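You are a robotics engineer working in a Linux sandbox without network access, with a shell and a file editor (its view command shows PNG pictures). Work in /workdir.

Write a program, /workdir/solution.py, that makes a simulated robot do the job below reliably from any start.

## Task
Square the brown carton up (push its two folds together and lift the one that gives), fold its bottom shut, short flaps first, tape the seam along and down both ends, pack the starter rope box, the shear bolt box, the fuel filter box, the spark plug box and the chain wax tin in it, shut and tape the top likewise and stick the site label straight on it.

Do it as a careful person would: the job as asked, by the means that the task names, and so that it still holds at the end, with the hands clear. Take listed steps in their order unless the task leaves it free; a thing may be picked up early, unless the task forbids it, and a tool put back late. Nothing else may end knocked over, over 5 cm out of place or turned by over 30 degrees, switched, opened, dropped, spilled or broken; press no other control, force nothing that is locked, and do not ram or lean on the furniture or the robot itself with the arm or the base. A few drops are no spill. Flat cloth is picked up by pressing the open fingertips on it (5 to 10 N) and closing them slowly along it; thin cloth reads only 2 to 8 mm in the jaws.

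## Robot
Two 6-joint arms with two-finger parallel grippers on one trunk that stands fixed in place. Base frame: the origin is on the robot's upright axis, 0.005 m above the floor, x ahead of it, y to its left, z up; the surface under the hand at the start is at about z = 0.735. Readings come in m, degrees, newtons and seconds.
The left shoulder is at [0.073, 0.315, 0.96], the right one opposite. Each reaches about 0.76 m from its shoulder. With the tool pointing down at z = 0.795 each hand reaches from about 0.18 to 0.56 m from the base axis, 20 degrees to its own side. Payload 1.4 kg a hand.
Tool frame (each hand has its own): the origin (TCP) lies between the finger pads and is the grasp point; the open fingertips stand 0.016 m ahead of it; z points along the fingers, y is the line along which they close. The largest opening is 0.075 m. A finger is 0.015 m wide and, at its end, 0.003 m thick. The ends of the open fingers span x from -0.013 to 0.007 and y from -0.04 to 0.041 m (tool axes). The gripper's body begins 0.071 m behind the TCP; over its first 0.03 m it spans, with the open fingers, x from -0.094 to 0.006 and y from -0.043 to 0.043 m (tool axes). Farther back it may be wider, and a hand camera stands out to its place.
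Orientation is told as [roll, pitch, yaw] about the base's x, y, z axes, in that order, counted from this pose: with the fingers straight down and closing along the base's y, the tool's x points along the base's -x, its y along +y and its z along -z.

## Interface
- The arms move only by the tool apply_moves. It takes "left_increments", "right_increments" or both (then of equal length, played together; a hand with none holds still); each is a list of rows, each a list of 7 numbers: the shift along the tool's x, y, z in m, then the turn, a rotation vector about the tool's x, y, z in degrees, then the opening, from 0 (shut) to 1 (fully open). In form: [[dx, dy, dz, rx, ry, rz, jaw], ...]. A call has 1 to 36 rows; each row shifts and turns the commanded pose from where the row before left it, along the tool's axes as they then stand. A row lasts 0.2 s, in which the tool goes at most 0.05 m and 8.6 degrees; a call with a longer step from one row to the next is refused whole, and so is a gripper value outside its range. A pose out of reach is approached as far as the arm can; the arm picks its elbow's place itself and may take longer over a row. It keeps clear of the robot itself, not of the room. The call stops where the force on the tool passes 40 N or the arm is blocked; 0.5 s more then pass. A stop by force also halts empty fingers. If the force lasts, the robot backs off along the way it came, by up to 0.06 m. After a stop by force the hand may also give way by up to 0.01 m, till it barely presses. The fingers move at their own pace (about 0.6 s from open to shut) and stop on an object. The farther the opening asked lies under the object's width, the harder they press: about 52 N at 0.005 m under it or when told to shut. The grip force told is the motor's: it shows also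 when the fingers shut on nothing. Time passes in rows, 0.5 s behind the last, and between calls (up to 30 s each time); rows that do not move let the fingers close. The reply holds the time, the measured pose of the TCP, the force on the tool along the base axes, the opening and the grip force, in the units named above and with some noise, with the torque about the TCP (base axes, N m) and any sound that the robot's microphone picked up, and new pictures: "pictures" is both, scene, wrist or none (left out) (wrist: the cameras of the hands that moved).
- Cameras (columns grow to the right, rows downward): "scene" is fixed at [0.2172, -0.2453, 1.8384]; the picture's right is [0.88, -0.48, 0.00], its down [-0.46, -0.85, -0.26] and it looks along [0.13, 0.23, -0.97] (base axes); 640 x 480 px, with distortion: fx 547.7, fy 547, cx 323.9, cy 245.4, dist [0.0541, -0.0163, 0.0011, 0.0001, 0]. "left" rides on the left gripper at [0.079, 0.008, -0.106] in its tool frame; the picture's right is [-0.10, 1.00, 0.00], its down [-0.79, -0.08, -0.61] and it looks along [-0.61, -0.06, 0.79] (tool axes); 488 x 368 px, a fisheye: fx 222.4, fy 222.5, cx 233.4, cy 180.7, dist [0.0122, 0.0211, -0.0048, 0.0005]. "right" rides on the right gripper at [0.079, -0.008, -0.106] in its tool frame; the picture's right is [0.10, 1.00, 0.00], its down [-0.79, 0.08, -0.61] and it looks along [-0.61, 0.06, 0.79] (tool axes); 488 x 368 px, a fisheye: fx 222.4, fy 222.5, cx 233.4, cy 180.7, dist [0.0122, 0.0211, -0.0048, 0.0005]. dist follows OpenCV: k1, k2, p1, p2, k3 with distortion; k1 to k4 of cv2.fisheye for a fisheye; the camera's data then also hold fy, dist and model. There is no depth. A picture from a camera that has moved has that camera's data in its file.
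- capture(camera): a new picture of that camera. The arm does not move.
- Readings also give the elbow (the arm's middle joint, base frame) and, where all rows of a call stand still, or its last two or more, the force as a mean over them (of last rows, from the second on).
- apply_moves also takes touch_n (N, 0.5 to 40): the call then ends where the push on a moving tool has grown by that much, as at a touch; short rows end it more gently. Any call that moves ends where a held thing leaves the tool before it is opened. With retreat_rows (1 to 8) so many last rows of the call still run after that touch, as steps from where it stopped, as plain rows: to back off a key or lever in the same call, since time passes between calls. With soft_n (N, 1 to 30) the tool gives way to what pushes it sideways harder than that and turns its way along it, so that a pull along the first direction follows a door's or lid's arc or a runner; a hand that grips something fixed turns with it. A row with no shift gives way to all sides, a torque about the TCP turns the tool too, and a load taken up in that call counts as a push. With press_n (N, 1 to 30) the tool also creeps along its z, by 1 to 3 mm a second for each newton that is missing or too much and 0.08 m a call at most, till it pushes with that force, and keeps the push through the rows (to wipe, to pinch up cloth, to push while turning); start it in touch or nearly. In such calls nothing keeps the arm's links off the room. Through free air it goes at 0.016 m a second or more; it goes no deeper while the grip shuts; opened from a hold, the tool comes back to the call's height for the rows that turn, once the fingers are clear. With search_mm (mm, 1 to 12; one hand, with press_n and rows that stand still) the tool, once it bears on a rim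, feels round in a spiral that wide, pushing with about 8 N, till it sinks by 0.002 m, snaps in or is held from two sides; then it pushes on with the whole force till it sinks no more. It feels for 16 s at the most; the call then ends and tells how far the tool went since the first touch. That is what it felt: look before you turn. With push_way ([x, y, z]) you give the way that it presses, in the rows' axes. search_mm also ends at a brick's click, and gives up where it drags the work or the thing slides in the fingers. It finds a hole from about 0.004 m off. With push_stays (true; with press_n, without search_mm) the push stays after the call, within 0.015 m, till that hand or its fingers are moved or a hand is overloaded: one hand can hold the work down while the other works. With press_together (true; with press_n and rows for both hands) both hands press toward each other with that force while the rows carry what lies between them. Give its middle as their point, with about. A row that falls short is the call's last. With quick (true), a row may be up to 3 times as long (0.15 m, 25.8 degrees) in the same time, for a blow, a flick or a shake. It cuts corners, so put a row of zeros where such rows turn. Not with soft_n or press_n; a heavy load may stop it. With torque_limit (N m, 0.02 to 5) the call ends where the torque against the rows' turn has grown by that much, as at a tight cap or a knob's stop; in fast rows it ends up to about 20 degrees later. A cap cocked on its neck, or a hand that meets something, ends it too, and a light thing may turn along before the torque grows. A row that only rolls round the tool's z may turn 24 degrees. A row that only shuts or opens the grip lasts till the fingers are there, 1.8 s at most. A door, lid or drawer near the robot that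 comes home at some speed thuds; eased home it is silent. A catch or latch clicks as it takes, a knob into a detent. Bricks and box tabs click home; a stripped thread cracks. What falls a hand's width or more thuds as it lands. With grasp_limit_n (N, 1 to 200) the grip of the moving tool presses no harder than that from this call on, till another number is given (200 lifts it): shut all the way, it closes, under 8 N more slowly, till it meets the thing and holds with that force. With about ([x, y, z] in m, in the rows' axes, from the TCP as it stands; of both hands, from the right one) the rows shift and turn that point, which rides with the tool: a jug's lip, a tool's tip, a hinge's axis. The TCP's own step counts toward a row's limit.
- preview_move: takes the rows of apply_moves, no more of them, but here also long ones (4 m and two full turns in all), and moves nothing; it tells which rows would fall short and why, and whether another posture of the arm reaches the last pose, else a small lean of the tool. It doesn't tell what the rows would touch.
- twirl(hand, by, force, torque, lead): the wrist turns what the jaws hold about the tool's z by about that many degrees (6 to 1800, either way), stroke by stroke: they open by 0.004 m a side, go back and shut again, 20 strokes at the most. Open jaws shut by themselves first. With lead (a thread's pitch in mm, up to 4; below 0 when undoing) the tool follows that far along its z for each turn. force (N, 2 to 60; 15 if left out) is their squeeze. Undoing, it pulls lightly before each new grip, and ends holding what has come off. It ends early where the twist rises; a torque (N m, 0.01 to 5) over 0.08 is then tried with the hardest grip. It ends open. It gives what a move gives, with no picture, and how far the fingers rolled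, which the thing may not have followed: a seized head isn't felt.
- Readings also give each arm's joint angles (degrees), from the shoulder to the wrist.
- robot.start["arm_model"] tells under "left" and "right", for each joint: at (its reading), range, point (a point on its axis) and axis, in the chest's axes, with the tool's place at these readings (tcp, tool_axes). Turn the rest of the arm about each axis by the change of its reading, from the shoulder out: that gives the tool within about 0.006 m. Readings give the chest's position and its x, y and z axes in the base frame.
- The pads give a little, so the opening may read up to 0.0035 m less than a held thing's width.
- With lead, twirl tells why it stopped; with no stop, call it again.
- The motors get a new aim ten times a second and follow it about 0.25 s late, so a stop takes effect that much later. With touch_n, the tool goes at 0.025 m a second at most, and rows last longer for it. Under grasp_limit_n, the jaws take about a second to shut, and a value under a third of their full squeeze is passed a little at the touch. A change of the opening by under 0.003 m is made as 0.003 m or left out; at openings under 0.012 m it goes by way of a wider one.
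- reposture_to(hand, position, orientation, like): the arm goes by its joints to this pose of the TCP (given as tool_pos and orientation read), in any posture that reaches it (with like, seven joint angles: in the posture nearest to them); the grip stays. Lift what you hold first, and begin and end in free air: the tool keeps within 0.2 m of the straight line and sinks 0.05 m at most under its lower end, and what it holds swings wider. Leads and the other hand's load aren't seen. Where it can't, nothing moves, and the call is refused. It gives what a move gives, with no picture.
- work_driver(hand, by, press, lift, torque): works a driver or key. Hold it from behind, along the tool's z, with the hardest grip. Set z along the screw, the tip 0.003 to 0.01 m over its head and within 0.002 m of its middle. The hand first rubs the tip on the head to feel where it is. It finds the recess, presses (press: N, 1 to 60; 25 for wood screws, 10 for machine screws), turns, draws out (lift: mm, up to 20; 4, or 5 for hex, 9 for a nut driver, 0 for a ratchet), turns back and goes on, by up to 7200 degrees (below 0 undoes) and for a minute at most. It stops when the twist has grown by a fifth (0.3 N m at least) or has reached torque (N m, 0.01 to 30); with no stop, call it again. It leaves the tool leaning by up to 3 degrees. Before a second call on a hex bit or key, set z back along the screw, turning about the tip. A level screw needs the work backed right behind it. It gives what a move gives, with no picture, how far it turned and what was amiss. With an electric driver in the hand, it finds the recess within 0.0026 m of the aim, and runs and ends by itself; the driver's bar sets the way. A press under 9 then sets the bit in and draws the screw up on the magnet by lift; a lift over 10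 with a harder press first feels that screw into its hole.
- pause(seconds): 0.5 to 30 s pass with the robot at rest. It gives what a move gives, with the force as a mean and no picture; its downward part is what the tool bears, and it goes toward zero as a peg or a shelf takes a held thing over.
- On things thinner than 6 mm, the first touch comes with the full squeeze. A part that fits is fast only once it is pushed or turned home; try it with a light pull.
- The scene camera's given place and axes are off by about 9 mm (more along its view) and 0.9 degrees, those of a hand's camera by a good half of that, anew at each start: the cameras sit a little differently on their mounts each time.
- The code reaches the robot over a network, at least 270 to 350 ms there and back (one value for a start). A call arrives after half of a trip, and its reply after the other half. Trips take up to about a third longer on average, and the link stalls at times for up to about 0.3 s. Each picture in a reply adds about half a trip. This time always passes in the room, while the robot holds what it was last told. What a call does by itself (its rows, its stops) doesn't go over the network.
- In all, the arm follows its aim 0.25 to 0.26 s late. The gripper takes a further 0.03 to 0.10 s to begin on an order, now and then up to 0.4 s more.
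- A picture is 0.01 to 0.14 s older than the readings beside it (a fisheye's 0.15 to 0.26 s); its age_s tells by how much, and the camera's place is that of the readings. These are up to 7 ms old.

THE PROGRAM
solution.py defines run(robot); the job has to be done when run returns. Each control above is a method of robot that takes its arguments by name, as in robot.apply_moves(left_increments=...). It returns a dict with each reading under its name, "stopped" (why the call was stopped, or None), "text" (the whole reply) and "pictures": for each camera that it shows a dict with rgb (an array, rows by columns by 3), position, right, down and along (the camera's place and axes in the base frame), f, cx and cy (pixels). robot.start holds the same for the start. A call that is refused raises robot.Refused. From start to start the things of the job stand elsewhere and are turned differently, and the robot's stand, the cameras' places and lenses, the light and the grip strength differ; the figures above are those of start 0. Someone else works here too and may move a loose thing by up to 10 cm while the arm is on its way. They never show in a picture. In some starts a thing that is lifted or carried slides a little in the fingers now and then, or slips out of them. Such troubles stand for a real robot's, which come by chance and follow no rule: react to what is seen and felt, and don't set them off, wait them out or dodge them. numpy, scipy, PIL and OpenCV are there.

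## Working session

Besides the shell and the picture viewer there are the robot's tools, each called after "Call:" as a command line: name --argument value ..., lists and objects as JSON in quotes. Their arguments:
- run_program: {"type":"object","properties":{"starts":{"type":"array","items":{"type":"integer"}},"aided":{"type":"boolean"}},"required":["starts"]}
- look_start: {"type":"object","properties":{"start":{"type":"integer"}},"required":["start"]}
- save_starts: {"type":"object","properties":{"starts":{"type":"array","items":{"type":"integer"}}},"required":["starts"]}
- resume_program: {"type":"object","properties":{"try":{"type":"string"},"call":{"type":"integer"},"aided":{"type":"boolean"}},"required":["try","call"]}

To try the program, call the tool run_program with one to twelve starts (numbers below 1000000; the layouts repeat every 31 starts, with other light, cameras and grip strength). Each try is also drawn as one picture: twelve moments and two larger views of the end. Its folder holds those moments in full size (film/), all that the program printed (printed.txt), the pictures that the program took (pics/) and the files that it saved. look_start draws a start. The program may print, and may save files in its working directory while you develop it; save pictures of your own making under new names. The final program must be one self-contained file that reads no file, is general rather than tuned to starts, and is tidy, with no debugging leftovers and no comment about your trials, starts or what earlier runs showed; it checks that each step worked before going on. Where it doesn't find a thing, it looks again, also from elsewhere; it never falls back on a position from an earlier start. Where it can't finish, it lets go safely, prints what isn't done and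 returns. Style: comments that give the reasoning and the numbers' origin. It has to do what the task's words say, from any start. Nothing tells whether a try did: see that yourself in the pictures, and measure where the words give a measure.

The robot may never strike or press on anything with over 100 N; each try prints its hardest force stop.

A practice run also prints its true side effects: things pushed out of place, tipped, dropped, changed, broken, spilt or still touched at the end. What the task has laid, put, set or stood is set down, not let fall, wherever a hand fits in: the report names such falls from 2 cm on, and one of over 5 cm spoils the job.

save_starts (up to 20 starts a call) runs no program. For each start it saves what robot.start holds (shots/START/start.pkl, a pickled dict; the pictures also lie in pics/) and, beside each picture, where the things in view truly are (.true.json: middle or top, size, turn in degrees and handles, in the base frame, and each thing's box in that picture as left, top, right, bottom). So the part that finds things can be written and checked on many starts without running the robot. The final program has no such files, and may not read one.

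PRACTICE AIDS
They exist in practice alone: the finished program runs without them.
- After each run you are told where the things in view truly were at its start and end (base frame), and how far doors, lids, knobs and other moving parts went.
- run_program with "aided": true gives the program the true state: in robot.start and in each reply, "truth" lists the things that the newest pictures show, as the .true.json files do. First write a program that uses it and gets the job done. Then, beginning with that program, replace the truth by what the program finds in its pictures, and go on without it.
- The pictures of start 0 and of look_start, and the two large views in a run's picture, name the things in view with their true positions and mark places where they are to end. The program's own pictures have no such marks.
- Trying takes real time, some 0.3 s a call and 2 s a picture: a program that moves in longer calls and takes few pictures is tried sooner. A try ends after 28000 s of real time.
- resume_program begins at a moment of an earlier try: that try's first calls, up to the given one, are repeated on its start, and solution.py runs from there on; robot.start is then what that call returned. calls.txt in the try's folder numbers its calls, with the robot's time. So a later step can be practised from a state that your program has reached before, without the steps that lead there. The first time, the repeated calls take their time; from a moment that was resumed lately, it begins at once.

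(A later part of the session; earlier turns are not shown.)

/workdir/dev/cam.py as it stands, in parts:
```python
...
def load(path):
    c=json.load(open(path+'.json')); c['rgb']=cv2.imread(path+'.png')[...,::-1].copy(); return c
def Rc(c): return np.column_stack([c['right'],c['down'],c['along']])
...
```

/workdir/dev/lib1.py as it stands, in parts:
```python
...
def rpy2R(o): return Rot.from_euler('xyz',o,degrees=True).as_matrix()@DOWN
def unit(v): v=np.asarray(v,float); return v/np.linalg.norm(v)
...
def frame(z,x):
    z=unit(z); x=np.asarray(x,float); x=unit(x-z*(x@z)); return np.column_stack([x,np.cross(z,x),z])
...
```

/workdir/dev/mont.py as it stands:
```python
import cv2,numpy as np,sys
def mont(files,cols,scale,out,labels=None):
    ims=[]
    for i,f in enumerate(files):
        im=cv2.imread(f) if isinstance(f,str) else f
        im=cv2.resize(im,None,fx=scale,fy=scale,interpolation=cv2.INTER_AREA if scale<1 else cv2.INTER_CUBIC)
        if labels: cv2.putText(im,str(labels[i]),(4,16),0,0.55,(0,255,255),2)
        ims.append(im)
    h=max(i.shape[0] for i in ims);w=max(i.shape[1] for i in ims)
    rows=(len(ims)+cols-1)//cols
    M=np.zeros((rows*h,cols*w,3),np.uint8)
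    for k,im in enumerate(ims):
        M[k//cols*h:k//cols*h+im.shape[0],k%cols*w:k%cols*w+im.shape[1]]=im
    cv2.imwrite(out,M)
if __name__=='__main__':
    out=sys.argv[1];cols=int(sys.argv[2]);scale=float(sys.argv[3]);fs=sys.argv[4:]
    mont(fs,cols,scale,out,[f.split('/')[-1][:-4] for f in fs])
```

```bash
cd /workdir && cat dev/lib1.py && cat dev/e24.py && cat dev/cam.py dev/tr.py dev/b.sh; nproc; free -g
```

```text
import time, pickle
import numpy as np, cv2
from scipy.spatial.transform import Rotation as Rot
np.set_printoptions(precision=3,suppress=True,linewidth=200)
DOWN=np.diag([-1.,1.,-1.]); X,Y,Z=np.eye(3); SIDE={'left':1,'right':-1}
def rpy2R(o): return Rot.from_euler('xyz',o,degrees=True).as_matrix()@DOWN
def unit(v): v=np.asarray(v,float); return v/np.linalg.norm(v)
def rot(ax,deg): return Rot.from_rotvec(unit(ax)*np.radians(deg)).as_matrix()
def frame(z,x):
    z=unit(z); x=np.asarray(x,float); x=unit(x-z*(x@z)); return np.column_stack([x,np.cross(z,x),z])
def cs(d): return np.cos(np.radians(d))
def sn(d): return np.sin(np.radians(d))
def ik(h,p,R):
    w=np.asarray(p)-R@[.044,0,.1664]-[.06,.3*SIDE[h],.96]; phi=np.degrees(np.arctan2(w[1],w[0]))
    M=rot(Z,-phi)@R; th=np.degrees(np.arctan2(M[0,2],M[2,2]))%360; a=np.degrees(np.arcsin(-M[1,2])); b=np.degrees(np.arctan2(M[1,0],M[1,1]))
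    r=np.hypot(w[0],w[1])-.02-.0738*sn(th); z=w[2]-.0738*cs(th); d=np.hypot(r,z)
    e=np.degrees(np.arccos(np.clip((d*d-.264**2-.2522**2)/(2*.264*.2522),-1,1)))
    q2=np.degrees(np.arctan2(r,z)-np.arctan2(.2522*sn(e),.264+.2522*cs(e))); q4=e+13.76; s=-SIDE[h]
    q=np.array([s*phi,q2,q4,th-q2-q4,90+s*a,s*b])
    m=np.minimum(q-[-148,-88,2,-88,2,-118],[173,118,175,88,178,118]-q); m[2]=min(m[2],(.5162-d)*1000)
    return q,m.min()
def fk(h,q):
    s=-SIDE[h]; R=rot(Z,s*q[0]); o=np.array([.06,.3*SIDE[h],.96]); P=[o]; A=[s*Z]; p=o+R@[.02,0,0]; th=0
    for a,l in((q[1],.264),(q[2]-13.76,.2522),(q[3]+13.76,.0738)):
        P.append(p); A.append(R@Y); th+=a; p=p+R@[l*sn(th),0,l*cs(th)]
    R=R@rot(Y,th); P+=[p,p]; A.append(s*R@X); R=R@rot(X,s*(q[4]-90)); A.append(s*R@Z); R=R@rot(Z,s*q[5])
    return p+R@[.044,0,.1664],R,np.array(P),np.array(A)
KP=np.array([80,80,80,10,10,10.])
def push(h,pose,F,at=(0,0,.012),F2=(0,0,0),at2=(0,0,0)):
    p,R,j=pose; q,m=ik(h,p,R); _,_,P,A=fk(h,q); m<0 and log('  !!push',h,p,q.round(),round(m)); tau=np.einsum('ij,ij->i',A,np.cross(p+R@at-P,F)+np.cross(p+R@at2-P,F2))
    return (*fk(h,q+np.degrees(tau/KP))[:2],j)
DATA=[]
LOG=None
def log(*a):
    global LOG
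    if LOG is None: LOG=open('log.txt','w')
    print(*a,file=LOG,flush=True)
class Bot:
    def __init__(s,robot):
        s.r=robot; s.last=robot.start; s.cmd={}; s.T={}; s.n=0
        if 'left_tool_pos' not in s.last: s.last=robot.pause(seconds=.5); s.n+=1
        for h in SIDE: s.cmd[h]=(*s.pose(h),min(1,s.last[h+'_finger_gap']/0.075) if s.last[h+'_gripper_force']<5 else 0)
        s.note(robot.start)
    def resume(s,run,n):
        import glob
        D=pickle.load(open(glob.glob('/workdir/runs/%s*/data.pkl'%run)[0],'rb'))
        for i,(tag,cmd,r) in enumerate(D):
            k=tag[0] if isinstance(tag,tuple) else i+1
            if k<=n: s.cmd=dict(cmd); s.note(r); DATA.append(((k,''),cmd,r))
        s.note(s.r.start); s.n+=n
    def note(s,r):
        s.seen={t['name'].replace('brown carton ',''):t for t in r.get('truth',[])}; s.T.update(s.seen)
    def pose(s,h): return np.array(s.last[h+'_tool_pos']),rpy2R(s.last[h+'_orientation'])
    def angles(s): return ' '.join('%s=%d'%(''.join(w[0] for w in n.split()),t['now']) for n,t in sorted(s.seen.items()) if 'now' in t)+' in=%s %s'%(s.T['inside']['top'],s.T['inside']['yaw']) if s.T else ''
    def jump(s,h,p,R):
        s.last=s.r.reposture_to(hand=h,position=[float(x) for x in p],orientation=[float(x) for x in Rot.from_matrix(R@DOWN).as_euler('xyz',degrees=True)]); s.n+=1; s.cmd[h]=(np.array(p),R,s.cmd[h][2]); log('#%d jump t=%.0f'%(s.n,s.last['t']),h,s.pose(h)[0]-p)
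    def look(s,c='scene'):
        r=s.r.capture(camera=c); s.n+=1; s.note(r); log('  #%d look'%s.n,c,s.angles()); return r['pictures'][c]
    def go(s,step=0.03,turn=7,tag='',**k):
        W={h:k.pop(h) for h in SIDE if h in k}; W={h:(w if isinstance(w,list) else [w]) for h,w in W.items()}
        rows={h:[] for h in W}; poses={h:[] for h in W}; cur=dict(s.cmd)
        for i in range(max(map(len,W.values()))):
            T={h:tuple(c if x is None else x for x,c in zip(w[min(i,len(w)-1)],cur[h])) for h,w in W.items()}; n=1
            for h,(p,R,j) in T.items():
                n=max(n,int(np.ceil(np.linalg.norm(p-cur[h][0])/step)),int(np.ceil(np.degrees(Rot.from_matrix(cur[h][1].T@R).magnitude())/turn)))
            for h,(p,R,j) in T.items():
                p=np.array(p,float); p0,Rc,_=cur[h]; rv=Rot.from_matrix(Rc.T@R).as_rotvec()/n
                for m in range(n):
                    rows[h].append([float(x) for x in [*(Rc.T@(p-p0)/n),*np.degrees(rv),j]]); Rc=Rc@Rot.from_rotvec(rv).as_matrix()
                    poses[h].append((p0+(p-p0)*(m+1)/n,Rc,j))
                cur[h]=(p,R,j)
        for h in W:
            ms=[ik(h,p,R) for p,R,j in poses[h]]; i=int(np.argmin([m[1] for m in ms]))
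            if ms[i][1]<1: log('  !!IK',h,tag,i,len(ms),poses[h][i][0],ms[i][0].round(),round(ms[i][1]))
        N=len(rows[h])
        for a in range(0,N,36):
            e=min(N,a+36); kk=dict(k)
            if e<N: kk.pop('pictures',None)
            s.last=s.r.apply_moves(**{h+'_increments':rows[h][a:e] for h in W},**kk); s.n+=1
            sh=[int(v.split()[1].strip(',')) for n,v in s.last.items() if 'out of reach' in n]
            for h in W: s.cmd[h]=poses[h][(a+min(sh) if sh else e)-1]
            if s.last['stopped'] or sh: break
        s.note(s.last); DATA.append(((s.n,tag),dict(s.cmd),{a:v for a,v in s.last.items() if a not in('pictures','text')})); pickle.dump(DATA,open('data.pkl','wb'))
        txt='#%d %s t=%.0f'%(s.n,tag,s.last['t'])
        for h in W:
            p,R=s.pose(h); txt+=' |%s p%s e%s %.1fd F%s g%.3f'%(h[0],p,((p-s.cmd[h][0])*1000).round().astype(int),np.degrees(Rot.from_matrix(R@s.cmd[h][1].T).magnitude()),np.round(s.last[h+'_force']).astype(int),s.last[h+'_finger_gap'])
        odd={a:v for a,v in s.last.items() if not a.startswith(('left_','right_','chest','left joints','right joints')) and a not in('t','text','truth','pictures','stops so far') and not a.startswith('stopped ') and v}
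        log(txt,odd or '',s.angles() if 'pictures' in k else '')
        if s.last['stopped']:
            for h in W: s.cmd[h]=(*s.pose(h),s.cmd[h][2])
        return s.last
def tip(p,R,j,off=(0,0,.016)): return (np.asarray(p)-R@off,R,j)
ROLLER=np.array([.142,-.051,0]); GP=np.array([-.05,-.0176,0]); BETA=36; RG=rot(Y,-BETA)@DOWN; COM=np.array([.015,-.005,0])
def gun(c,n,t,al,F=0,W=4.3,T=0):
    Zg=np.cross(t,n); Xg=rot(Zg,-al)@n; G=np.column_stack([Xg,np.cross(Zg,Xg),Zg]); pose=(c+G@(GP-ROLLER),G@RG,0)
    return push('right',pose,F*n+T*t,RG.T@(ROLLER-GP),W*Z,RG.T@(COM-GP))
def camat(h,pos,target,up,low=0):
    s=SIDE[h]; a=unit([-.61,-.06*s,.79]); C=frame(a,[-.79,-.08*s,-.61])@rot(Y,-low); R=frame(np.array(target)-pos,up)@C.T
    return (np.array(pos)-R@[.079,.008*s,-.106],R,1)
def jpath(h,a,b):
    qa,qb=ik(h,*a[:2])[0],ik(h,*b[:2])[0]; n=int(abs(qb-qa).max()/5)+1
    return [(*fk(h,qa+(qb-qa)*k/n)[:2],b[2]) for k in range(n+1)]
def viewpose(h,pos,target,zmin=.78):
    s=SIDE[h]; best=None
    for yaw in range(-130,131,10):
        for pitch in range(-20,111,10):
            for roll in (-30,0,30):
                R=rot(Z,yaw)@rot(Y,-pitch)@rot(Z,roll)@DOWN; p=np.array(pos)-R@[.079,.008*s,-.106]; d=R.T@unit(np.array(target)-pos)
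                sc=min(ik(h,p,R)[1],10)*5-np.degrees(np.arccos(d@unit([-.15,0,1])))-abs(roll)*.2
                if p[2]>zmin and (best is None or sc>best[0]): best=(sc,p,R)
    return best[1],best[2],0
def run(robot):
    b=Bot(robot); rng=np.random.default_rng(1); P={}
    for h,s in SIDE.items():
        P[h]=[]
        while len(P[h])<22:
            p=np.array([rng.uniform(.3,.56),s*rng.uniform(.16,.42),rng.uniform(.88,1.03)])
            R=rot(Z,-s*rng.uniform(-20,95))@rot(Y,-rng.uniform(-10,60))@rot(X,-s*rng.uniform(-25,45))@DOWN
            if ik(h,p,R)[1]>6 and (p+R@[.079,0,-.106])[2]>.88 and (p+R@[.079,0,-.106])[0]>.2: P[h].append((p,R,0))
        b.jump(h,np.array([.4,.3*s,1.03]),rot(Y,-30)@DOWN)
    for i in range(22):
        b.go(**{h:P[h][i] for h in SIDE},step=.045,turn=8,pictures='wrist')
        if any('out of reach' in k for k in b.last):
            for h in SIDE: b.jump(h,*P[h][i][:2])
import json,cv2,numpy as np
def load(path):
    c=json.load(open(path+'.json')); c['rgb']=cv2.imread(path+'.png')[...,::-1].copy(); return c
def Rc(c): return np.column_stack([c['right'],c['down'],c['along']])
def proj(c,P):
    q=(np.asarray(P,float)-c['position'])@Rc(c); x,y,z=q[...,0],q[...,1],q[...,2]; k=c['dist']
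    if c['model']=='fisheye':
        r=np.hypot(x,y)+1e-12; t=np.arctan2(r,z); d=t*(1+k[0]*t**2+k[1]*t**4+k[2]*t**6+k[3]*t**8)/r; u,v=x*d,y*d
    else:
        x=x/z;y=y/z;r2=x*x+y*y;d=1+k[0]*r2+k[1]*r2**2+k[4]*r2**3
        u=x*d+2*k[2]*x*y+k[3]*(r2+2*x*x);v=y*d+k[2]*(r2+2*y*y)+2*k[3]*x*y
    return np.stack([c['f']*u+c['cx'],c['fy']*v+c['cy']],-1)
def ortho(c,o,ex,ey,xr,yr,res,grid=0.01):
    xs=np.arange(xr[0],xr[1],res);ys=np.arange(yr[1],yr[0],-res)
    P=np.asarray(o)+xs[None,:,None]*np.asarray(ex)+ys[:,None,None]*np.asarray(ey)
    uv=proj(c,P).astype(np.float32); im=cv2.remap(c['rgb'][...,::-1].copy(),uv[...,0],uv[...,1],cv2.INTER_CUBIC)
    if grid:
        for x in np.arange(np.ceil(xr[0]/grid),xr[1]/grid):
            for y in np.arange(np.ceil(yr[0]/grid),yr[1]/grid):
                cv2.circle(im,(int(round((x*grid-xr[0])/res)),int(round((yr[1]-y*grid)/res))),2 if x%5==0 and y%5==0 else 0,(255,0,0) if x==0 and y==0 else (0,255,255),-1)
    return im
import json,pickle
def truth(s):
    T={}
    for c in ['scene','left','right']:
        for t in json.load(open(f'/workdir/shots/{s}/pics/000_{c}.true.json'))['things']:
            T[t['name']]=t
    return T
def start(s): return pickle.load(open(f'/workdir/shots/{s}/start.pkl','rb'))
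cd /workdir; cat dev/lib1.py dev/$1.py > solution.py; python3 dev/dry.py ${2:-27}
2
               total        used        free      shared  buff/cache   available
Mem:               3           0           3           0           0           3
Swap:              0           0           0
```

```bash
cd /workdir && python3 -c "
import pickle,json
D=pickle.load(open('runs/040_start0/data.pkl','rb'))
print(len(D)); r=D[3][2]; print(D[3][0], r.keys())
for t in r['truth']: print(t)
"; ls runs/040_start0/pics | head; cat runs/040_start0/pics/*5_left.json | head -50
```

```text
22
(6, '') dict_keys(['stopped', 't', 'left_tool_pos', 'left_orientation', 'left_force', 'left_ft_torque', 'left_finger_gap', 'left_gripper_force', 'left_joint angles', 'left_elbow', 'right_tool_pos', 'right_orientation', 'right_force', 'right_ft_torque', 'right_finger_gap', 'right_gripper_force', 'right_joint angles', 'right_elbow', "left joints allow a turn about the tool's z of", "right joints allow a turn about the tool's z of", 'chest position', 'chest axes', 'truth'])
{'name': 'brown carton', 'centre': [0.472, 0.09, 0.737], 'size': [0.22, 0.101, 0.004], 'yaw': -97.0, 'tilt': 0, 'foot_top_z': [0.735, 0.739]}
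{'name': 'starter rope box', 'centre': [0.285, 0.084, 0.747], 'size': [0.08, 0.054, 0.024], 'yaw': 69.0, 'tilt': 0, 'foot_top_z': [0.735, 0.759]}
{'name': 'brown carton inside', 'top': [0.428, 0.096, 0.814], 'size': [0.208, 0.138], 'yaw': -97.0}
{'name': 'shear bolt box', 'centre': [0.244, 0.434, 0.75], 'size': [0.07, 0.048, 0.03], 'yaw': -151.0, 'tilt': 0, 'foot_top_z': [0.735, 0.765]}
{'name': 'fuel filter box', 'centre': [0.38, 0.435, 0.754], 'size': [0.078, 0.04, 0.038], 'yaw': -156.0, 'tilt': 0, 'foot_top_z': [0.735, 0.773]}
{'name': 'spark plug box', 'centre': [0.293, 0.236, 0.748], 'size': [0.088, 0.026, 0.026], 'yaw': -94.0, 'tilt': 0, 'foot_top_z': [0.735, 0.761]}
{'name': 'chain wax tin', 'centre': [0.37, -0.466, 0.753], 'size': [0.054, 0.054, 0.035], 'yaw': -73.0, 'tilt': 0, 'foot_top_z': [0.735, 0.77]}
{'name': 'site label', 'centre': [0.487, 0.297, 0.81], 'size': [0.076, 0.114, 0.0], 'yaw': -84.0, 'tilt': 0, 'foot_top_z': [0.81, 0.811]}
{'name': 'red tape gun', 'centre': [0.451, -0.296, 0.764], 'size': [0.307, 0.125, 0.058], 'yaw': 11.0, 'tilt': 0, 'foot_top_z': [0.735, 0.793], 'handles': [[0.363, -0.331, 0.764]]}
{'name': 'brown carton right bottom flap', 'centre': [0.366, -0.083, 0.739], 'handles': [[0.339, -0.056, 0.739]], 'moves': 'turns', 'axis': [0.12, 0.99, -0.03], 'pivot': [0.404, -0.088, 0.739], 'now': -0.0, 'shut_open': [90.0, 0.0]}
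{'name': 'brown carton right wall', 'centre': [0.45, -0.094, 0.739], 'moves': 'turns', 'axis': [-0.99, 0.12, 0.0], 'pivot': [0.459, -0.019, 0.739], 'now': 2.0, 'shut_open': [90.0, 0.0]}
{'name': 'brown carton back bottom flap', 'centre': [0.366, -0.048, 0.746], 'handles': [[0.333, -0.08, 0.746]], 'moves': 'turns', 'axis': [-0.12, -0.99, 0.0], 'pivot': [0.404, -0.053, 0.746], 'now': 0.0, 'shut_open': [90.0, 0.0]}
{'name': 'brown carton back wall', 'centre': [0.455, -0.058, 0.746], 'moves': 'turns', 'axis': [-0.99, 0.12, 0.0], 'pivot': [0.442, -0.168, 0.744], 'now': 178.0, 'shut_open': [90.0, 0.0]}
{'name': 'brown carton left bottom flap', 'centre': [0.392, 0.135, 0.743], 'handles': [[0.36, 0.115, 0.744]], 'moves': 'turns', 'axis': [-0.12, -0.99, 0.03], 'pivot': [0.43, 0.131, 0.743], 'now': 0.0, 'shut_open': [90.0, 0.0]}
{'name': 'label feeder', 'centre': [0.513, 0.3, 0.773], 'size': [0.12, 0.118, 0.075], 'yaw': -84.0, 'tilt': 0, 'foot_top_z': [0.735, 0.81]}
{'name': 'brown carton front bottom flap', 'centre': [0.384, 0.101, 0.737], 'handles': [[0.359, 0.14, 0.737]], 'moves': 'turns', 'axis': [0.12, 0.99, 0.0], 'pivot': [0.422, 0.096, 0.737], 'now': 0.0, 'shut_open': [90.0, 0.0]}
000_left.json
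000_left.png
000_right.json
000_right.png
000_scene.json
000_scene.png
003_left.json
003_left.png
003_right.json
003_right.png
{"position": [0.3845, 0.2612, 0.9818], "right": [-0.0682, 0.9933, -0.093], "down": [0.1521, 0.1026, 0.983], "along": [0.986, 0.0528, -0.1581], "f": 222.4, "cx": 233.4, "cy": 180.7, "fy": 222.5, "dist": [0.0122, 0.0211, -0.0048, 0.0005], "model": "fisheye", "age_s": 0.182}{"position": [0.3833, 0.1926, 1.0338], "right": [-0.2259, 0.972, -0.064], "down": [0.655, 0.2002, 0.7286], "along": [0.721, 0.1227, -0.6819], "f": 222.4, "cx": 233.4, "cy": 180.7, "fy": 222.5, "dist": [0.0122, 0.0211, -0.0048, 0.0005], "model": "fisheye", "age_s": 0.18}{"position": [0.391, 0.3235, 0.9912], "right": [0.627, 0.7321, 0.2661], "down": [0.4564, -0.6221, 0.6362], "along": [0.6312, -0.2775, -0.7242], "f": 222.4, "cx": 233.4, "cy": 180.7, "fy": 222.5, "dist": [0.0122, 0.0211, -0.0048, 0.0005], "model": "fisheye", "age_s": 0.198}
```

View /workdir/start0/pics/000_scene.png

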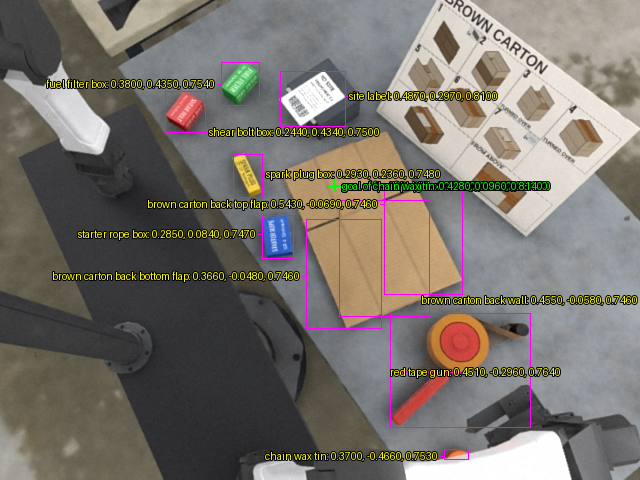

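```bash
cd /workdir && ls runs/040_start0 runs/040_start0/pics | tr '\n' ' '; cat runs/040_start0/log.txt | cut -c1-200 | head -30; cat dev/sm.py
```

```text
runs/040_start0: calls.txt data.pkl film film.png log.txt pics printed.txt solution.py  runs/040_start0/pics: 000_left.json 000_left.png 000_right.json 000_right.png 000_scene.json 000_scene.png 003_left.json 003_left.png 003_right.json 003_right.png 005_left.json 005_left.png 005_right.json 005_right.png 006_left.json 006_left.png 006_right.json 006_right.png 008_left.json 008_left.png 008_right.json 008_right.png 009_left.json 009_left.png 009_right.json 009_right.png 011_left.json 011_left.png 011_right.json 011_right.png 012_left.json 012_left.png 012_right.json 012_right.png 014_left.json 014_left.png 014_right.json 014_right.png 015_left.json 015_left.png 015_right.json 015_right.png 017_left.json 017_left.png 017_right.json 017_right.png 018_left.json 018_left.png 018_right.json 018_right.png 020_left.json 020_left.png 020_right.json 020_right.png 021_left.json 021_left.png 021_right.json 021_right.png 023_left.json 023_left.png 023_right.json 023_right.png 024_left.json 024_left.png 024_right.json 024_right.png 025_left.json 025_left.png 025_right.json 025_right.png 027_left.json 027_left.png 027_right.json 027_right.png 028_left.json 028_left.png 028_right.json 028_right.png 029_left.json 029_left.png 029_right.json 029_right.png 031_left.json 031_left.png 031_right.json 031_right.png 032_left.json 032_left.png 032_right.json 032_right.png 034_left.json 034_left.png 034_right.json 034_right.png #1 jump t=2 left [ 0.001  0.002 -0.001]
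#2 jump t=3 right [ 0.002 -0.002  0.003]
#3  t=6 |l p[0.432 0.405 0.904] e[-1 -3  2] 0.5d F[-5 -2 -2] g0.000 |r p[ 0.339 -0.293  0.902] e[-1 -1  1] 1.0d F[0 0 0] g0.000  bbf=0 bw=178 lbf=0 lw=2 rbf=0 rtf=0 rw=2 in=[0.428, 0.096, 0.814] -97.0
#4  t=10 |l p[0.516 0.268 0.959] e[ 0  2 -4] 0.9d F[5 0 0] g0.000 |r p[ 0.311 -0.205  0.908] e[-1  0 -1] 0.9d F[-4  1  0] g0.000  bbf=0 bw=178 ltf=0 lw=2 rbf=0 rw=2 in=[0.428, 0.096, 0.814] -97.0
#5  t=13 |l p[0.385 0.362 0.927] e[ 0 -3  1] 0.6d F[-2  0 -1] g0.000 |r p[ 0.544 -0.365  0.98 ] e[-4  2 -1] 0.8d F[-4  2 -1] g0.000  btf=0 fbf=0 lbf=0 ltf=0 lw=2 rtf=0 rw=2 in=[0.428, 0.096, 0.814] -9
#6  t=16 |l p[0.355 0.231 0.991] e[ 2  2 -2] 0.6d F[3 2 1] g0.000 |r p[ 0.335 -0.252  0.893] e[ 4  2 -1] 1.0d F[3 0 0] g0.000  bbf=0 bw=178 fbf=0 lbf=0 rbf=0 rw=2 in=[0.428, 0.096, 0.814] -97.0
#7  t=18 |l p[0.352 0.183 1.006] e[ 2  2 -3] 1.0d F[3 1 1] g0.000 |r p[ 0.371 -0.187  0.983] e[-4 -2 -8] 1.7d F[ 2  0 -1] g0.000  bbf=0 bw=178 fbf=0 lbf=0 lw=2 rbf=0 rw=2 in=[0.428, 0.096, 0.814] -97.
#8  t=21 |l p[0.372 0.162 0.977] e[0 1 0] 0.5d F[3 0 2] g0.000 |r p[ 0.41  -0.336  0.904] e[-2  3  1] 0.5d F[-3  0 -1] g0.000  fbf=0 lbf=0 lw=2 rbf=0 rtf=0 rw=2 in=[0.428, 0.096, 0.814] -97.0
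#9  t=24 |l p[0.53  0.267 0.97 ] e[-2 -3  2] 1.1d F[-4 -1 -1] g0.000 |r p[ 0.357 -0.27   0.949] e[ 1 -2  0] 1.0d F[1 0 1] g0.000  bbf=0 lbf=0 ltf=0 lw=2 rbf=0 rw=2 in=[0.428, 0.096, 0.814] -97.0
#10  t=26 |l p[0.516 0.388 0.976] e[ 1 -3 -3] 1.1d F[2 0 1] g0.000 |r p[ 0.515 -0.177  0.896] e[ 0 -1  2] 0.7d F[-6  1  0] g0.000  bbf=0 btf=0 bw=178 rbf=0 rtf=0 rw=2 in=[0.428, 0.096, 0.814] -97.0
#11  t=29 |l p[0.478 0.209 0.942] e[-2  2  2] 0.4d F[-3  1 -2] g0.000 |r p[ 0.339 -0.261  0.932] e[ 5 -1  1] 0.8d F[ 2 -1  1] g0.000  fbf=0 ftf=0 lbf=0 ltf=0 lw=2 rbf=0 rw=2 in=[0.428, 0.096, 0.814] -
#12  t=32 |l p[0.331 0.325 0.936] e[ 3  0 -1] 0.5d F[ 2 -1  0] g0.000 |r p[ 0.54  -0.319  0.9  ] e[-1  3  3] 1.0d F[-6 -2 -1] g0.000  btf=0 bw=178 fbf=0 lbf=0 rtf=0 rw=2 in=[0.428, 0.096, 0.814] -97.0
#13  t=35 |l p[0.523 0.325 1.004] e[-2  0  2] 0.5d F[-6  0 -2] g0.000 |r p[ 0.474 -0.34   0.906] e[0 0 1] 0.7d F[-5  3  0] g0.000  btf=0 bw=178 lw=2 rbf=0 rtf=0 rw=2 in=[0.428, 0.096, 0.814] -97.0
  !!IK right  3 13 [ 0.472 -0.36   0.913] [-16.  54.  45.  89.  65. -26.] -1
#14  t=39 |l p[0.558 0.227 0.922] e[-1  3  3] 0.8d F[-8  0 -2] g0.000 |r p[ 0.468 -0.407  0.929] e[ 0 -1 -4] 1.3d F[ 5 -1  2] g0.000  fbf=0 ftf=0 lbf=0 ltf=0 lw=2 in=[0.428, 0.096, 0.814] -97.0
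#15  t=41 |l p[0.483 0.195 0.934] e[ 1  2 -2] 0.9d F[4 0 0] g0.000 |r p[ 0.377 -0.304  0.962] e[ 5 -1 -2] 0.8d F[1 0 1] g0.000  fbf=0 ftf=0 lbf=0 ltf=0 lw=2 rbf=0 in=[0.428, 0.096, 0.814] -97.0
#16  t=44 |l p[0.452 0.376 0.99 ] e[-1 -3  1] 0.5d F[-5 -2 -3] g0.000 |r p[ 0.352 -0.224  0.953] e[ 1 -1 -1] 0.6d F[ 2 -1  1] g0.000  bbf=0 btf=0 bw=178 rbf=0 rtf=0 rw=2 in=[0.428, 0.096, 0.814] -97.0
#17  t=46 |l p[0.331 0.214 0.923] e[2 2 0] 0.7d F[3 0 0] g0.000 |r p[ 0.355 -0.362  0.922] e[-1  1  0] 0.7d F[0 1 0] g0.000  bbf=0 fbf=0 ftf=0 lbf=0 ltf=0 lw=2 rbf=0 in=[0.428, 0.096, 0.814] -97.0
#18  t=48 |l p[0.475 0.288 0.893] e[-5 -2  2] 0.5d F[-6  0  0] g0.000 |r p[ 0.346 -0.286  0.936] e[ 1  0 -1] 0.6d F[2 0 1] g0.000  fbf=0 ftf=0 lbf=0 ltf=0 lw=2 rbf=0 in=[0.428, 0.096, 0.814] -97.0
#19  t=51 |l p[0.435 0.364 0.923] e[ 3  0 -1] 0.5d F[3 0 1] g0.000 |r p[ 0.34  -0.276  0.946] e[-2 -1  0] 0.7d F[-4  2 -2] g0.000  bbf=0 bw=178 fbf=0 lbf=0 lw=2 rbf=0 rw=2 in=[0.428, 0.096, 0.814] -97
#20  t=53 |l p[0.352 0.416 0.988] e[ 0  0 -6] 0.9d F[ 0 -1 -2] g0.000 |r p[ 0.352 -0.285  0.937] e[ 1 -1 -1] 0.6d F[2 0 1] g0.000  bbf=0 btf=0 bw=178 lbf=0 rbf=0 rw=2 in=[0.428, 0.096, 0.814] -97.0
#21  t=57 |l p[0.492 0.276 0.915] e[-3  1  3] 0.8d F[-6  2 -1] g0.000 |r p[ 0.423 -0.327  0.937] e[-1  0 -1] 0.9d F[-4  2 -2] g0.000  fbf=0 ftf=0 lbf=0 ltf=0 lw=2 rw=2 in=[0.428, 0.096, 0.814] -97.0
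#22  t=60 |l p[0.394 0.358 0.883] e[ 0  0 -1] 1.0d F[ 4  1 -1] g0.000 |r p[ 0.513 -0.283  0.92 ] e[ 1 -1 -1] 0.7d F[-1  2  0] g0.000  btf=0 bw=178 fbf=0 lbf=0 lw=2 rw=2 in=[0.428, 0.096, 0.814] -97.0
#23  t=62 |l p[0.335 0.221 0.966] e[2 3 1] 0.4d F[3 2 0] g0.000 |r p[ 0.467 -0.235  0.987] e[-1 -2  0] 0.7d F[-6 -1 -3] g0.000  bw=178 fbf=0 lbf=0 lw=2 rtf=0 rw=2 in=[0.428, 0.096, 0.814] -97.0
#24  t=65 |l p[0.519 0.348 0.97 ] e[-4 -2  0] 1.0d F[-1 -1  1] g0.000 |r p[ 0.406 -0.252  1.024] e[ 2 -1 -2] 0.6d F[4 1 2] g0.000  bw=178 lbf=0 ltf=0 lw=2 rbf=0 rw=2 in=[0.428, 0.096, 0.814] -97.0
# montage of the scene pictures of a run, cropped round a base-frame point
import sys,glob,os;sys.path.insert(0,'/workdir/dev')
from cam import *
from mont import mont
import argparse
a=argparse.ArgumentParser();a.add_argument('-r');a.add_argument('-c',default='scene');a.add_argument('-f',type=int,default=1);a.add_argument('-t',type=int,default=9999);a.add_argument('-p',default='.42,0,.82');a.add_argument('-w',type=float,default=.62);a.add_argument('-n',type=int,default=4);a.add_argument('-s',type=int,default=380);a.add_argument('-e',type=int,default=1);a.add_argument('-l',type=int,default=99);a.add_argument('-o',default='a')
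a=a.parse_args();R=sorted(glob.glob('/workdir/runs/'+(a.r or '')+'*'))[-1]
fs=[f[:-4] for c in a.c.split(',') for f in glob.glob(R+'/pics/*_'+c+'.png') if a.f<=int(os.path.basename(f).split('_')[0])<=a.t];fs=sorted(fs)[::a.e][-a.l:];ims=[]
for f in fs:
    c=load(f);im=c['rgb'][...,::-1]
    if 'scene' in f:
        P=np.array(eval(a.p));uv=proj(c,P);w=a.w*c['f']/np.linalg.norm(P-c['position']);k=a.s/w
        im=cv2.warpAffine(im,np.array([[k,0,a.s/2-k*uv[0]],[0,k,a.s*.375-k*uv[1]]]),(a.s,int(a.s*.75)),flags=cv2.INTER_CUBIC)
    else: im=cv2.resize(im[::-1,::-1],(a.s,int(a.s*.75)),interpolation=cv2.INTER_AREA if a.s<488 else cv2.INTER_CUBIC)
    ims.append(im)
mont(ims,a.n,1,'/workdir/v/%s.png'%a.o,[os.path.basename(f) for f in fs])
```

```bash
cd /workdir && python3 dev/sm.py -r 040_start0 -c left,right -l 12 -s 400 -n 4; python3 -c "import cv2;print(cv2.__version__, hasattr(cv2,'SIFT_create'))"; python3 -c "import scipy;print(scipy.__version__)"; python3 -c "import mujoco" ; python3 -c "import numba"; python3 -c "import torch"; python3 --version
```

```text
4.12.0 True
1.16.1
Python 3.13.15Traceback (most recent call last):
  File "<string>", line 1, in <module>
    import numba
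ModuleNotFoundError: No module named 'numba'
Traceback (most recent call last):
  File "<string>", line 1, in <module>
    import torch
ModuleNotFoundError: No module named 'torch'
```

View /workdir/v/a.png

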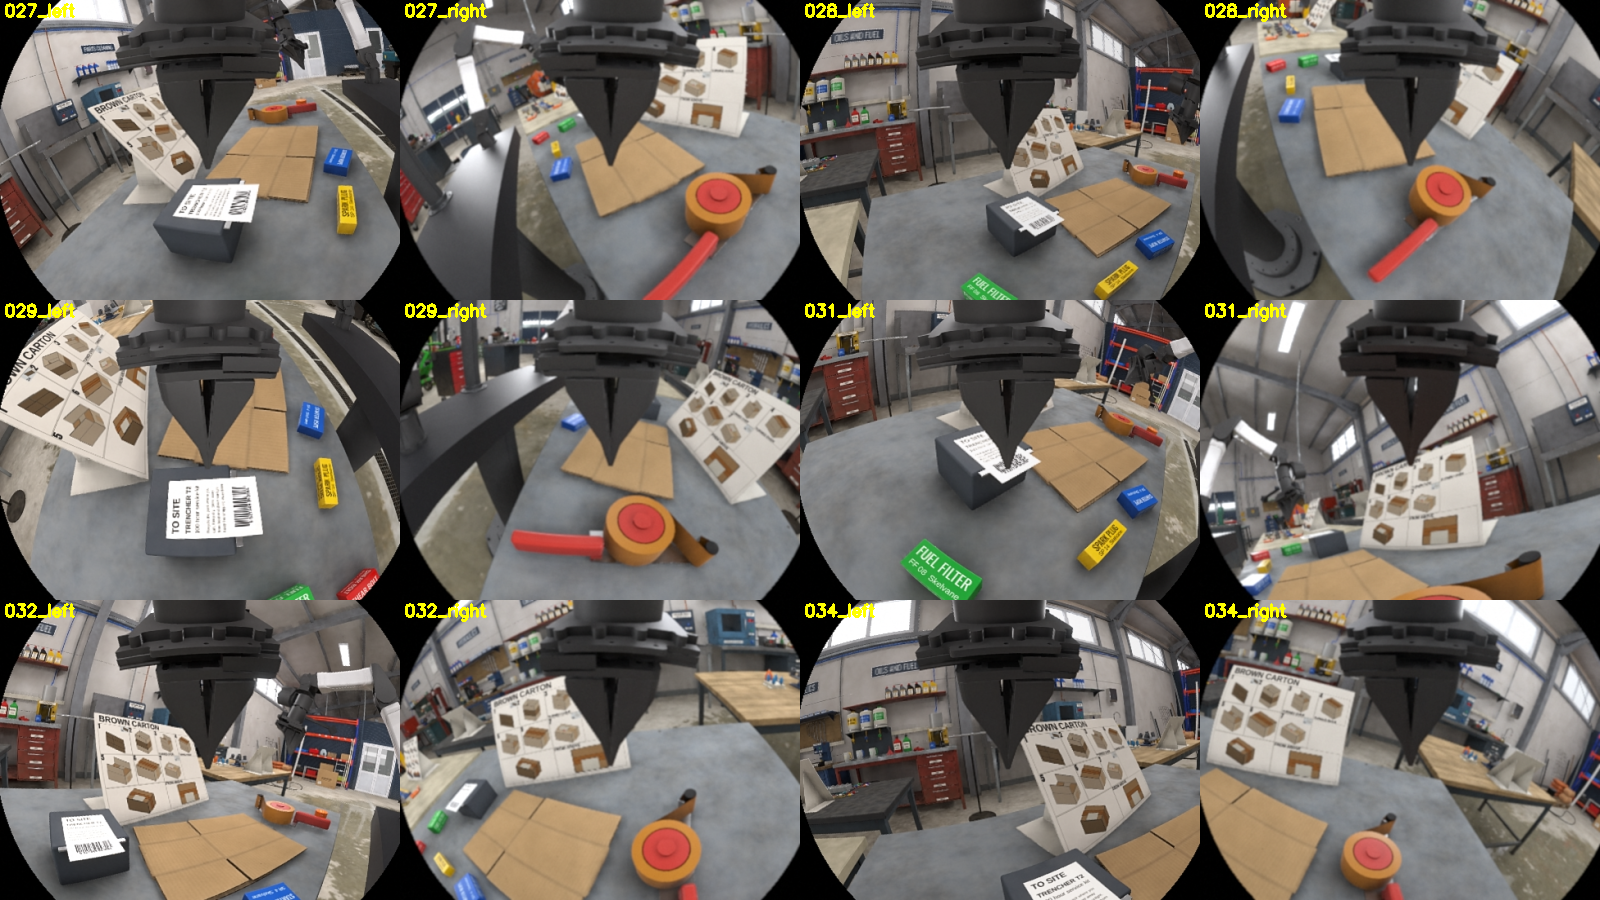

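```bash
mkdir -p /workdir/dev/cal && cd /workdir/dev/cal && cat > ba.py <<'EOF'
import sys,glob,pickle,time; sys.path.insert(0,'/workdir/dev')
from cam import *
from lib1 import *
import scipy.sparse as sp
from scipy.sparse.csgraph import connected_components
def rays(c,uv):
    x=(uv[:,0]-c['cx'])/c['f'];y=(uv[:,1]-c['cy'])/c['fy'];k=c['dist']
    if c['model']=='fisheye':
        d=np.hypot(x,y)+1e-9;t=d.copy()
        for _ in range(8): t-= (t*(1+k[0]*t**2+k[1]*t**4+k[2]*t**6+k[3]*t**8)-d)/(1+3*k[0]*t**2+5*k[1]*t**4+7*k[2]*t**6+9*k[3]*t**8)
        return np.column_stack([x/d*np.sin(t),y/d*np.sin(t),np.cos(t)])
    p=cv2.undistortPoints(np.stack([x,y],1)[:,None].astype(float),np.eye(3),np.array(k))[:,0];p=np.column_stack([p,np.ones(len(p))]);return p/np.linalg.norm(p,axis=1)[:,None]
def loadrun(run):
    D=pickle.load(open(run+'/data.pkl','rb'));V=[]
    for (n,tag),cmd,r in D:
        for h in SIDE:
            f='%s/pics/%03d_%s'%(run,n,h)
            fs=sorted(glob.glob(run+'/pics/*_%s.json'%h))
            for f in fs:
                c=json.load(open(f)); R=rpy2R(r[h+'_orientation']); p=np.array(r[h+'_tool_pos'])
                if np.linalg.norm(p+R@[.079,.008*SIDE[h],-.106]-c['position'])<.012 and Rot.from_matrix(Rc(c).T@R@frame([-.61,-.06*SIDE[h],.79],[-.1*SIDE[h],1,0])).magnitude()<.2:
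                    c=load(f[:-5]); c.update(h=h,r=r,p=p,R=R,q=np.delete(r[h+'_joint angles'],2),cmd=cmd[h]); V.append(c); break
    return V
def feats(V):
    sift=cv2.SIFT_create(1500,contrastThreshold=.015)
    for h in SIDE:
        G=np.array([cv2.cvtColor(c['rgb'],cv2.COLOR_RGB2GRAY) for c in V if c['h']==h]); m=(np.percentile(G,85,axis=0)>95).astype(np.uint8); m=cv2.erode(m,np.ones((9,9)))
        for c in V:
            if c['h']==h:
                k,d=sift.detectAndCompute(cv2.cvtColor(c['rgb'],cv2.COLOR_RGB2GRAY),m); c['uv']=np.array([x.pt for x in k])-.25; c['d']=np.sqrt(d/d.sum(1,keepdims=True)); c['b']=rays(c,c['uv'])
def pair(a,b,rng):
    S=a['d']@b['d'].T; j=S.argmax(1); i=np.arange(len(j)); s=S[i,j]; mut=S.argmax(0)[j]==i; S[i,j]=0; ok=mut&((1-s)<.7*(1-S.max(1))); i=i[ok];j=j[ok]
    u=a['b'][i]@Rc(a).T; v=b['b'][j]@Rc(b).T; t=unit(np.array(b['position'])-a['position'])
    ok=(np.abs(np.cross(u,v)@t)<.2)&((u*v).sum(1)>.6); i,j,u,v=i[ok],j[ok],u[ok],v[ok]
    if len(i)<15: return i[:0],j[:0]
    E,m=cv2.findEssentialMat(*[(w@frame(u.mean(0),[.3,.5,.7]))[:,:2]/np.maximum((w@frame(u.mean(0),[.3,.5,.7]))[:,2:],.05) for w in (u,v)],np.eye(3),cv2.RANSAC,.99,.006)
    m=m[:,0]>0
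    return (i[m],j[m]) if m.sum()>=12 else (i[:0],j[:0])
def tracks(V):
    off=np.cumsum([0]+[len(c['b']) for c in V]);I=[];J=[];rng=np.random.default_rng(0)
    for a in range(len(V)):
        for b in range(a):
            if np.dot(V[a]['along'],V[b]['along'])>.3:
                i,j=pair(V[a],V[b],rng);I+=list(i+off[a]);J+=list(j+off[b])
    n,lab=connected_components(sp.coo_matrix((np.ones(len(I)),(I,J)),shape=(off[-1],)*2),directed=False)
    cam=np.repeat(np.arange(len(V)),np.diff(off)); cnt=np.bincount(lab); ok=cnt[lab]>=3
    return cam[ok],np.unique(lab[ok],return_inverse=True)[1],np.vstack([c['b'] for c in V])[ok]
def skew(v): return np.cross(np.eye(3)[None],v[:,None,:])
def bundle(V,ci,pi,B,its=30):
    R=np.array([Rc(c) for c in V]);P=np.array([c['position'] for c in V]);R0=R.copy();P0=P.copy();n=pi.max()+1;m=len(V)
    W=np.einsum('nij,nj->ni',R[ci],B);Xs=np.zeros((n,3));np.add.at(Xs,pi,P[ci]+W*1.);Xs/=np.bincount(pi)[:,None]
    for it in range(its):
        d=Xs[pi]-P[ci];L=np.linalg.norm(d,axis=1);u=d/L[:,None];W=np.einsum('nij,nj->ni',R[ci],B);e=u-W;en=np.linalg.norm(e,axis=1)
        sc=max(.003,.1*.75**it);w=1/(1+(en/sc)**2)/max(.002,sc/3)**2
        Jx=(np.eye(3)-u[:,:,None]*u[:,None,:])/L[:,None,None];Jc=np.concatenate([-Jx,skew(W)],2)
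        Hxx=np.zeros((n,3,3));np.add.at(Hxx,pi,w[:,None,None]*Jx.transpose(0,2,1)@Jx);dist=np.linalg.norm(Xs-P.mean(0),axis=1);Hxx+=np.eye(3)*(1/(.15*dist)**2)[:,None,None]
        gx=np.zeros((n,3));np.add.at(gx,pi,w[:,None]*np.einsum('nij,ni->nj',Jx,e))
        Hcc=np.zeros((m,6,6));np.add.at(Hcc,ci,w[:,None,None]*Jc.transpose(0,2,1)@Jc);gc=np.zeros((m,6));np.add.at(gc,ci,w[:,None]*np.einsum('nij,ni->nj',Jc,e))
        pr=1/np.array([.015]*3+[.07]*3)**2;Hcc+=np.diag(pr);gc+=pr*np.column_stack([P-P0,Rot.from_matrix(R@R0.transpose(0,2,1)).as_rotvec()])
        Hcx=np.zeros((m,n,6,3));np.add.at(Hcx,(ci,pi),w[:,None,None]*Jc.transpose(0,2,1)@Jx);Hi=np.linalg.inv(Hxx)
        A=(Hcx@Hi).transpose(0,2,1,3).reshape(6*m,-1);Hcx=Hcx.transpose(0,2,1,3).reshape(6*m,-1)
        S=sp.block_diag(Hcc).toarray()-A@Hcx.T;dc=-np.linalg.solve(S,gc.ravel()-A@gx.ravel())*(it>2)
        dx=-np.einsum('nij,nj->ni',Hi,gx+(dc@Hcx).reshape(n,3));dc=dc.reshape(m,6)
        dx*=np.minimum(1,.4*dist/np.linalg.norm(dx,axis=1))[:,None];Xs+=dx;P=P+dc[:,:3];R=Rot.from_rotvec(dc[:,3:]).as_matrix()@R
    print('obs',len(en),'median px',np.median(en)*222,'inl',(en<.006).mean())
    return R,P,Xs,np.linalg.inv(S),np.bincount(ci[en<.006],minlength=m)
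if __name__=='__main__':
    for run in sys.argv[1:]:
        t=time.time();V=loadrun('/workdir/runs/'+run);feats(V);print(len(V),time.time()-t,[len(c['b']) for c in V[:6]]);ci,pi,B=tracks(V);print(time.time()-t,pi.max())
        R,P,Xs,C,cnt=bundle(V,ci,pi,B);print(time.time()-t)
        for c,r,p,k in zip(V,R,P,cnt): c.update(Rt=r,Pt=p,cnt=k)
        pickle.dump((V,Xs,C),open(run+'.pkl','wb'))
        for h in SIDE:
            for c in [c for c in V if c['h']==h][:10]: print(h[0],c['cnt'],c['q'].round().astype(int),((c['Pt']-c['position'])*1000).round(),np.degrees(Rot.from_matrix(c['R'].T@c['Rt']@Rc(c).T@c['R']).as_rotvec()).round(1))
EOF
python3 ba.py 040_start0 040_start21
```

```text
44 2.0324368476867676 [1055, 821, 1122, 1041, 789, 1273]
6.156984806060791 3193
obs 19992 median px 0.32038170562438634 inl 0.8334333733493398
7.726650238037109
l 165 [ -14   31   81   75   79 -104] [ -5. -10.   3.] [-1.8 -1.9 -3.4]
l 504 [  3  12 104  20  91  14] [-0. -5.  4.] [ 2.2  1.  -0.8]
l 311 [ -7  23  89  70  88 -39] [  1. -15.   1.] [ 1.  -2.4 -3. ]
l 434 [ -8   9 101  67  42 -29] [ 5. -6.  7.] [-0.1 -0.1 -1.7]
l 399 [  3   4 101  70  39 -77] [-0. -6.  0.] [-0.  -1.4 -3.4]
l 444 [ 13 -12 125  27  59 -36] [ 2. -4.  3.] [ 1.9 -0.9 -1.5]
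l 645 [-8 19 97 21 56  8] [ -6. -10.   6.] [ 1.8  0.7 -0.7]
l 543 [-11  13  99  24  86 -14] [  1. -14.   2.] [ 1.9 -0.3 -1.8]
l 289 [10 35 66 68 90 28] [ 2. -2.  3.] [ 1.4 -0.2 -1.4]
l 368 [-18   1 115  64  54 -84] [  3. -14.   4.] [-0.7 -1.2 -3.7]
r 387 [ 10  -6 129  39  92 -51] [-5.  8.  3.] [-0.3 -1.1  1.1]
r 316 [  2  20 106  71  47 -55] [-2.  5.  1.] [ 0.7 -1.1 -2.1]
r 336 [-20  27  83  42  37 -70] [-17.  15.  -3.] [-1.2  0.6  0.4]
r 357 [ 15   2 122  45  90 -34] [ 5. -1.  2.] [-1.1 -2.7 -0.9]
r 432 [ 26 -11 120  35  95 -25] [-3.  3. -1.] [-1.1  0.5 -0.5]
r 175 [  6  29  89  63 111 -20] [-9. 11.  2.] [-1.5 -2.8 -1.5]
r 447 [ 12 -13 127  41  88 -65] [-4.  6.  1.] [-0.1  1.   1.4]
r 228 [  6  42  70  62  48 -82] [-9.  3. -0.] [ 0.4 -0.7 -0.7]
r 451 [  9 -16 132  39  79 -65] [ 8.  8. -1.] [-1.2 -1.8 -1. ]
r 247 [  4  41  69  51 112  10] [-14.   7.  -0.] [-1.9 -0.7 -2.6]
44 1.9778087139129639 [1137, 1098, 1241, 1176, 991, 1278]
7.049100875854492 3345
obs 20029 median px 0.30722269947394093 inl 0.8347396275400669
8.647173643112183
l 180 [ -14   31   82   74   79 -104] [ -5. -20.   1.] [ 1.7 -0.7 -1.5]
l 515 [  3  12 104  21  91  14] [-2. -2. -1.] [-2.9  2.2  0. ]
l 313 [ -7  23  89  70  87 -40] [  2. -14.   2.] [ 0.6  1.5 -0.9]
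l 416 [ -8   9 102  67  42 -28] [ 3. -7.  1.] [-1.4  2.  -1.7]
l 401 [  2   4 102  70  39 -77] [-5. -7. -0.] [-0.1  1.4 -2.9]
l 454 [ 13 -11 125  28  59 -36] [-0. -4. -5.] [-0.7  2.9 -1. ]
l 634 [-8 19 98 21 56  8] [-4. -9. -1.] [-2.   1.6 -0.8]
l 575 [-11  13 100  24  86 -13] [ -5. -12.  -1.] [-0.7  3.  -0.6]
l 259 [10 35 67 68 91 28] [1. 7. 3.] [-3.1  0.5  0.5]
l 398 [-18   1 115  64  55 -84] [ -1. -19.  -4.] [ 1.6  0.4 -1.8]
r 407 [ 10  -6 129  39  92 -51] [-4.  7.  0.] [ 1.6 -1.8  2.1]
r 292 [  2  20 106  71  47 -56] [-1.  5.  7.] [ 1.8 -0.6 -0.6]
r 299 [-20  27  82  42  37 -70] [-14.  19.   6.] [-1.6 -0.4  2. ]
r 347 [ 15   3 121  46  90 -34] [ 4. -1. -1.] [ 1.3 -3.3  0. ]
r 423 [ 26 -12 120  35  95 -24] [-6.  4. -4.] [ 0.9 -0.9  0.2]
r 178 [  6  28  90  63 111 -20] [-3. 13.  2.] [ 1.2 -4.5  0.5]
r 466 [ 12 -13 127  41  88 -65] [-6.  5. -1.] [1.6 0.5 2.1]
r 232 [  6  41  71  61  48 -82] [-9.  5. 12.] [ 1.1  0.4 -0.1]
r 466 [  9 -16 132  39  79 -66] [ 3.  6. -3.] [ 0.3 -2.2  0.1]
r 254 [  4  40  70  50 112  11] [ 2. 10.  5.] [-0.2 -2.7  0.4]
```

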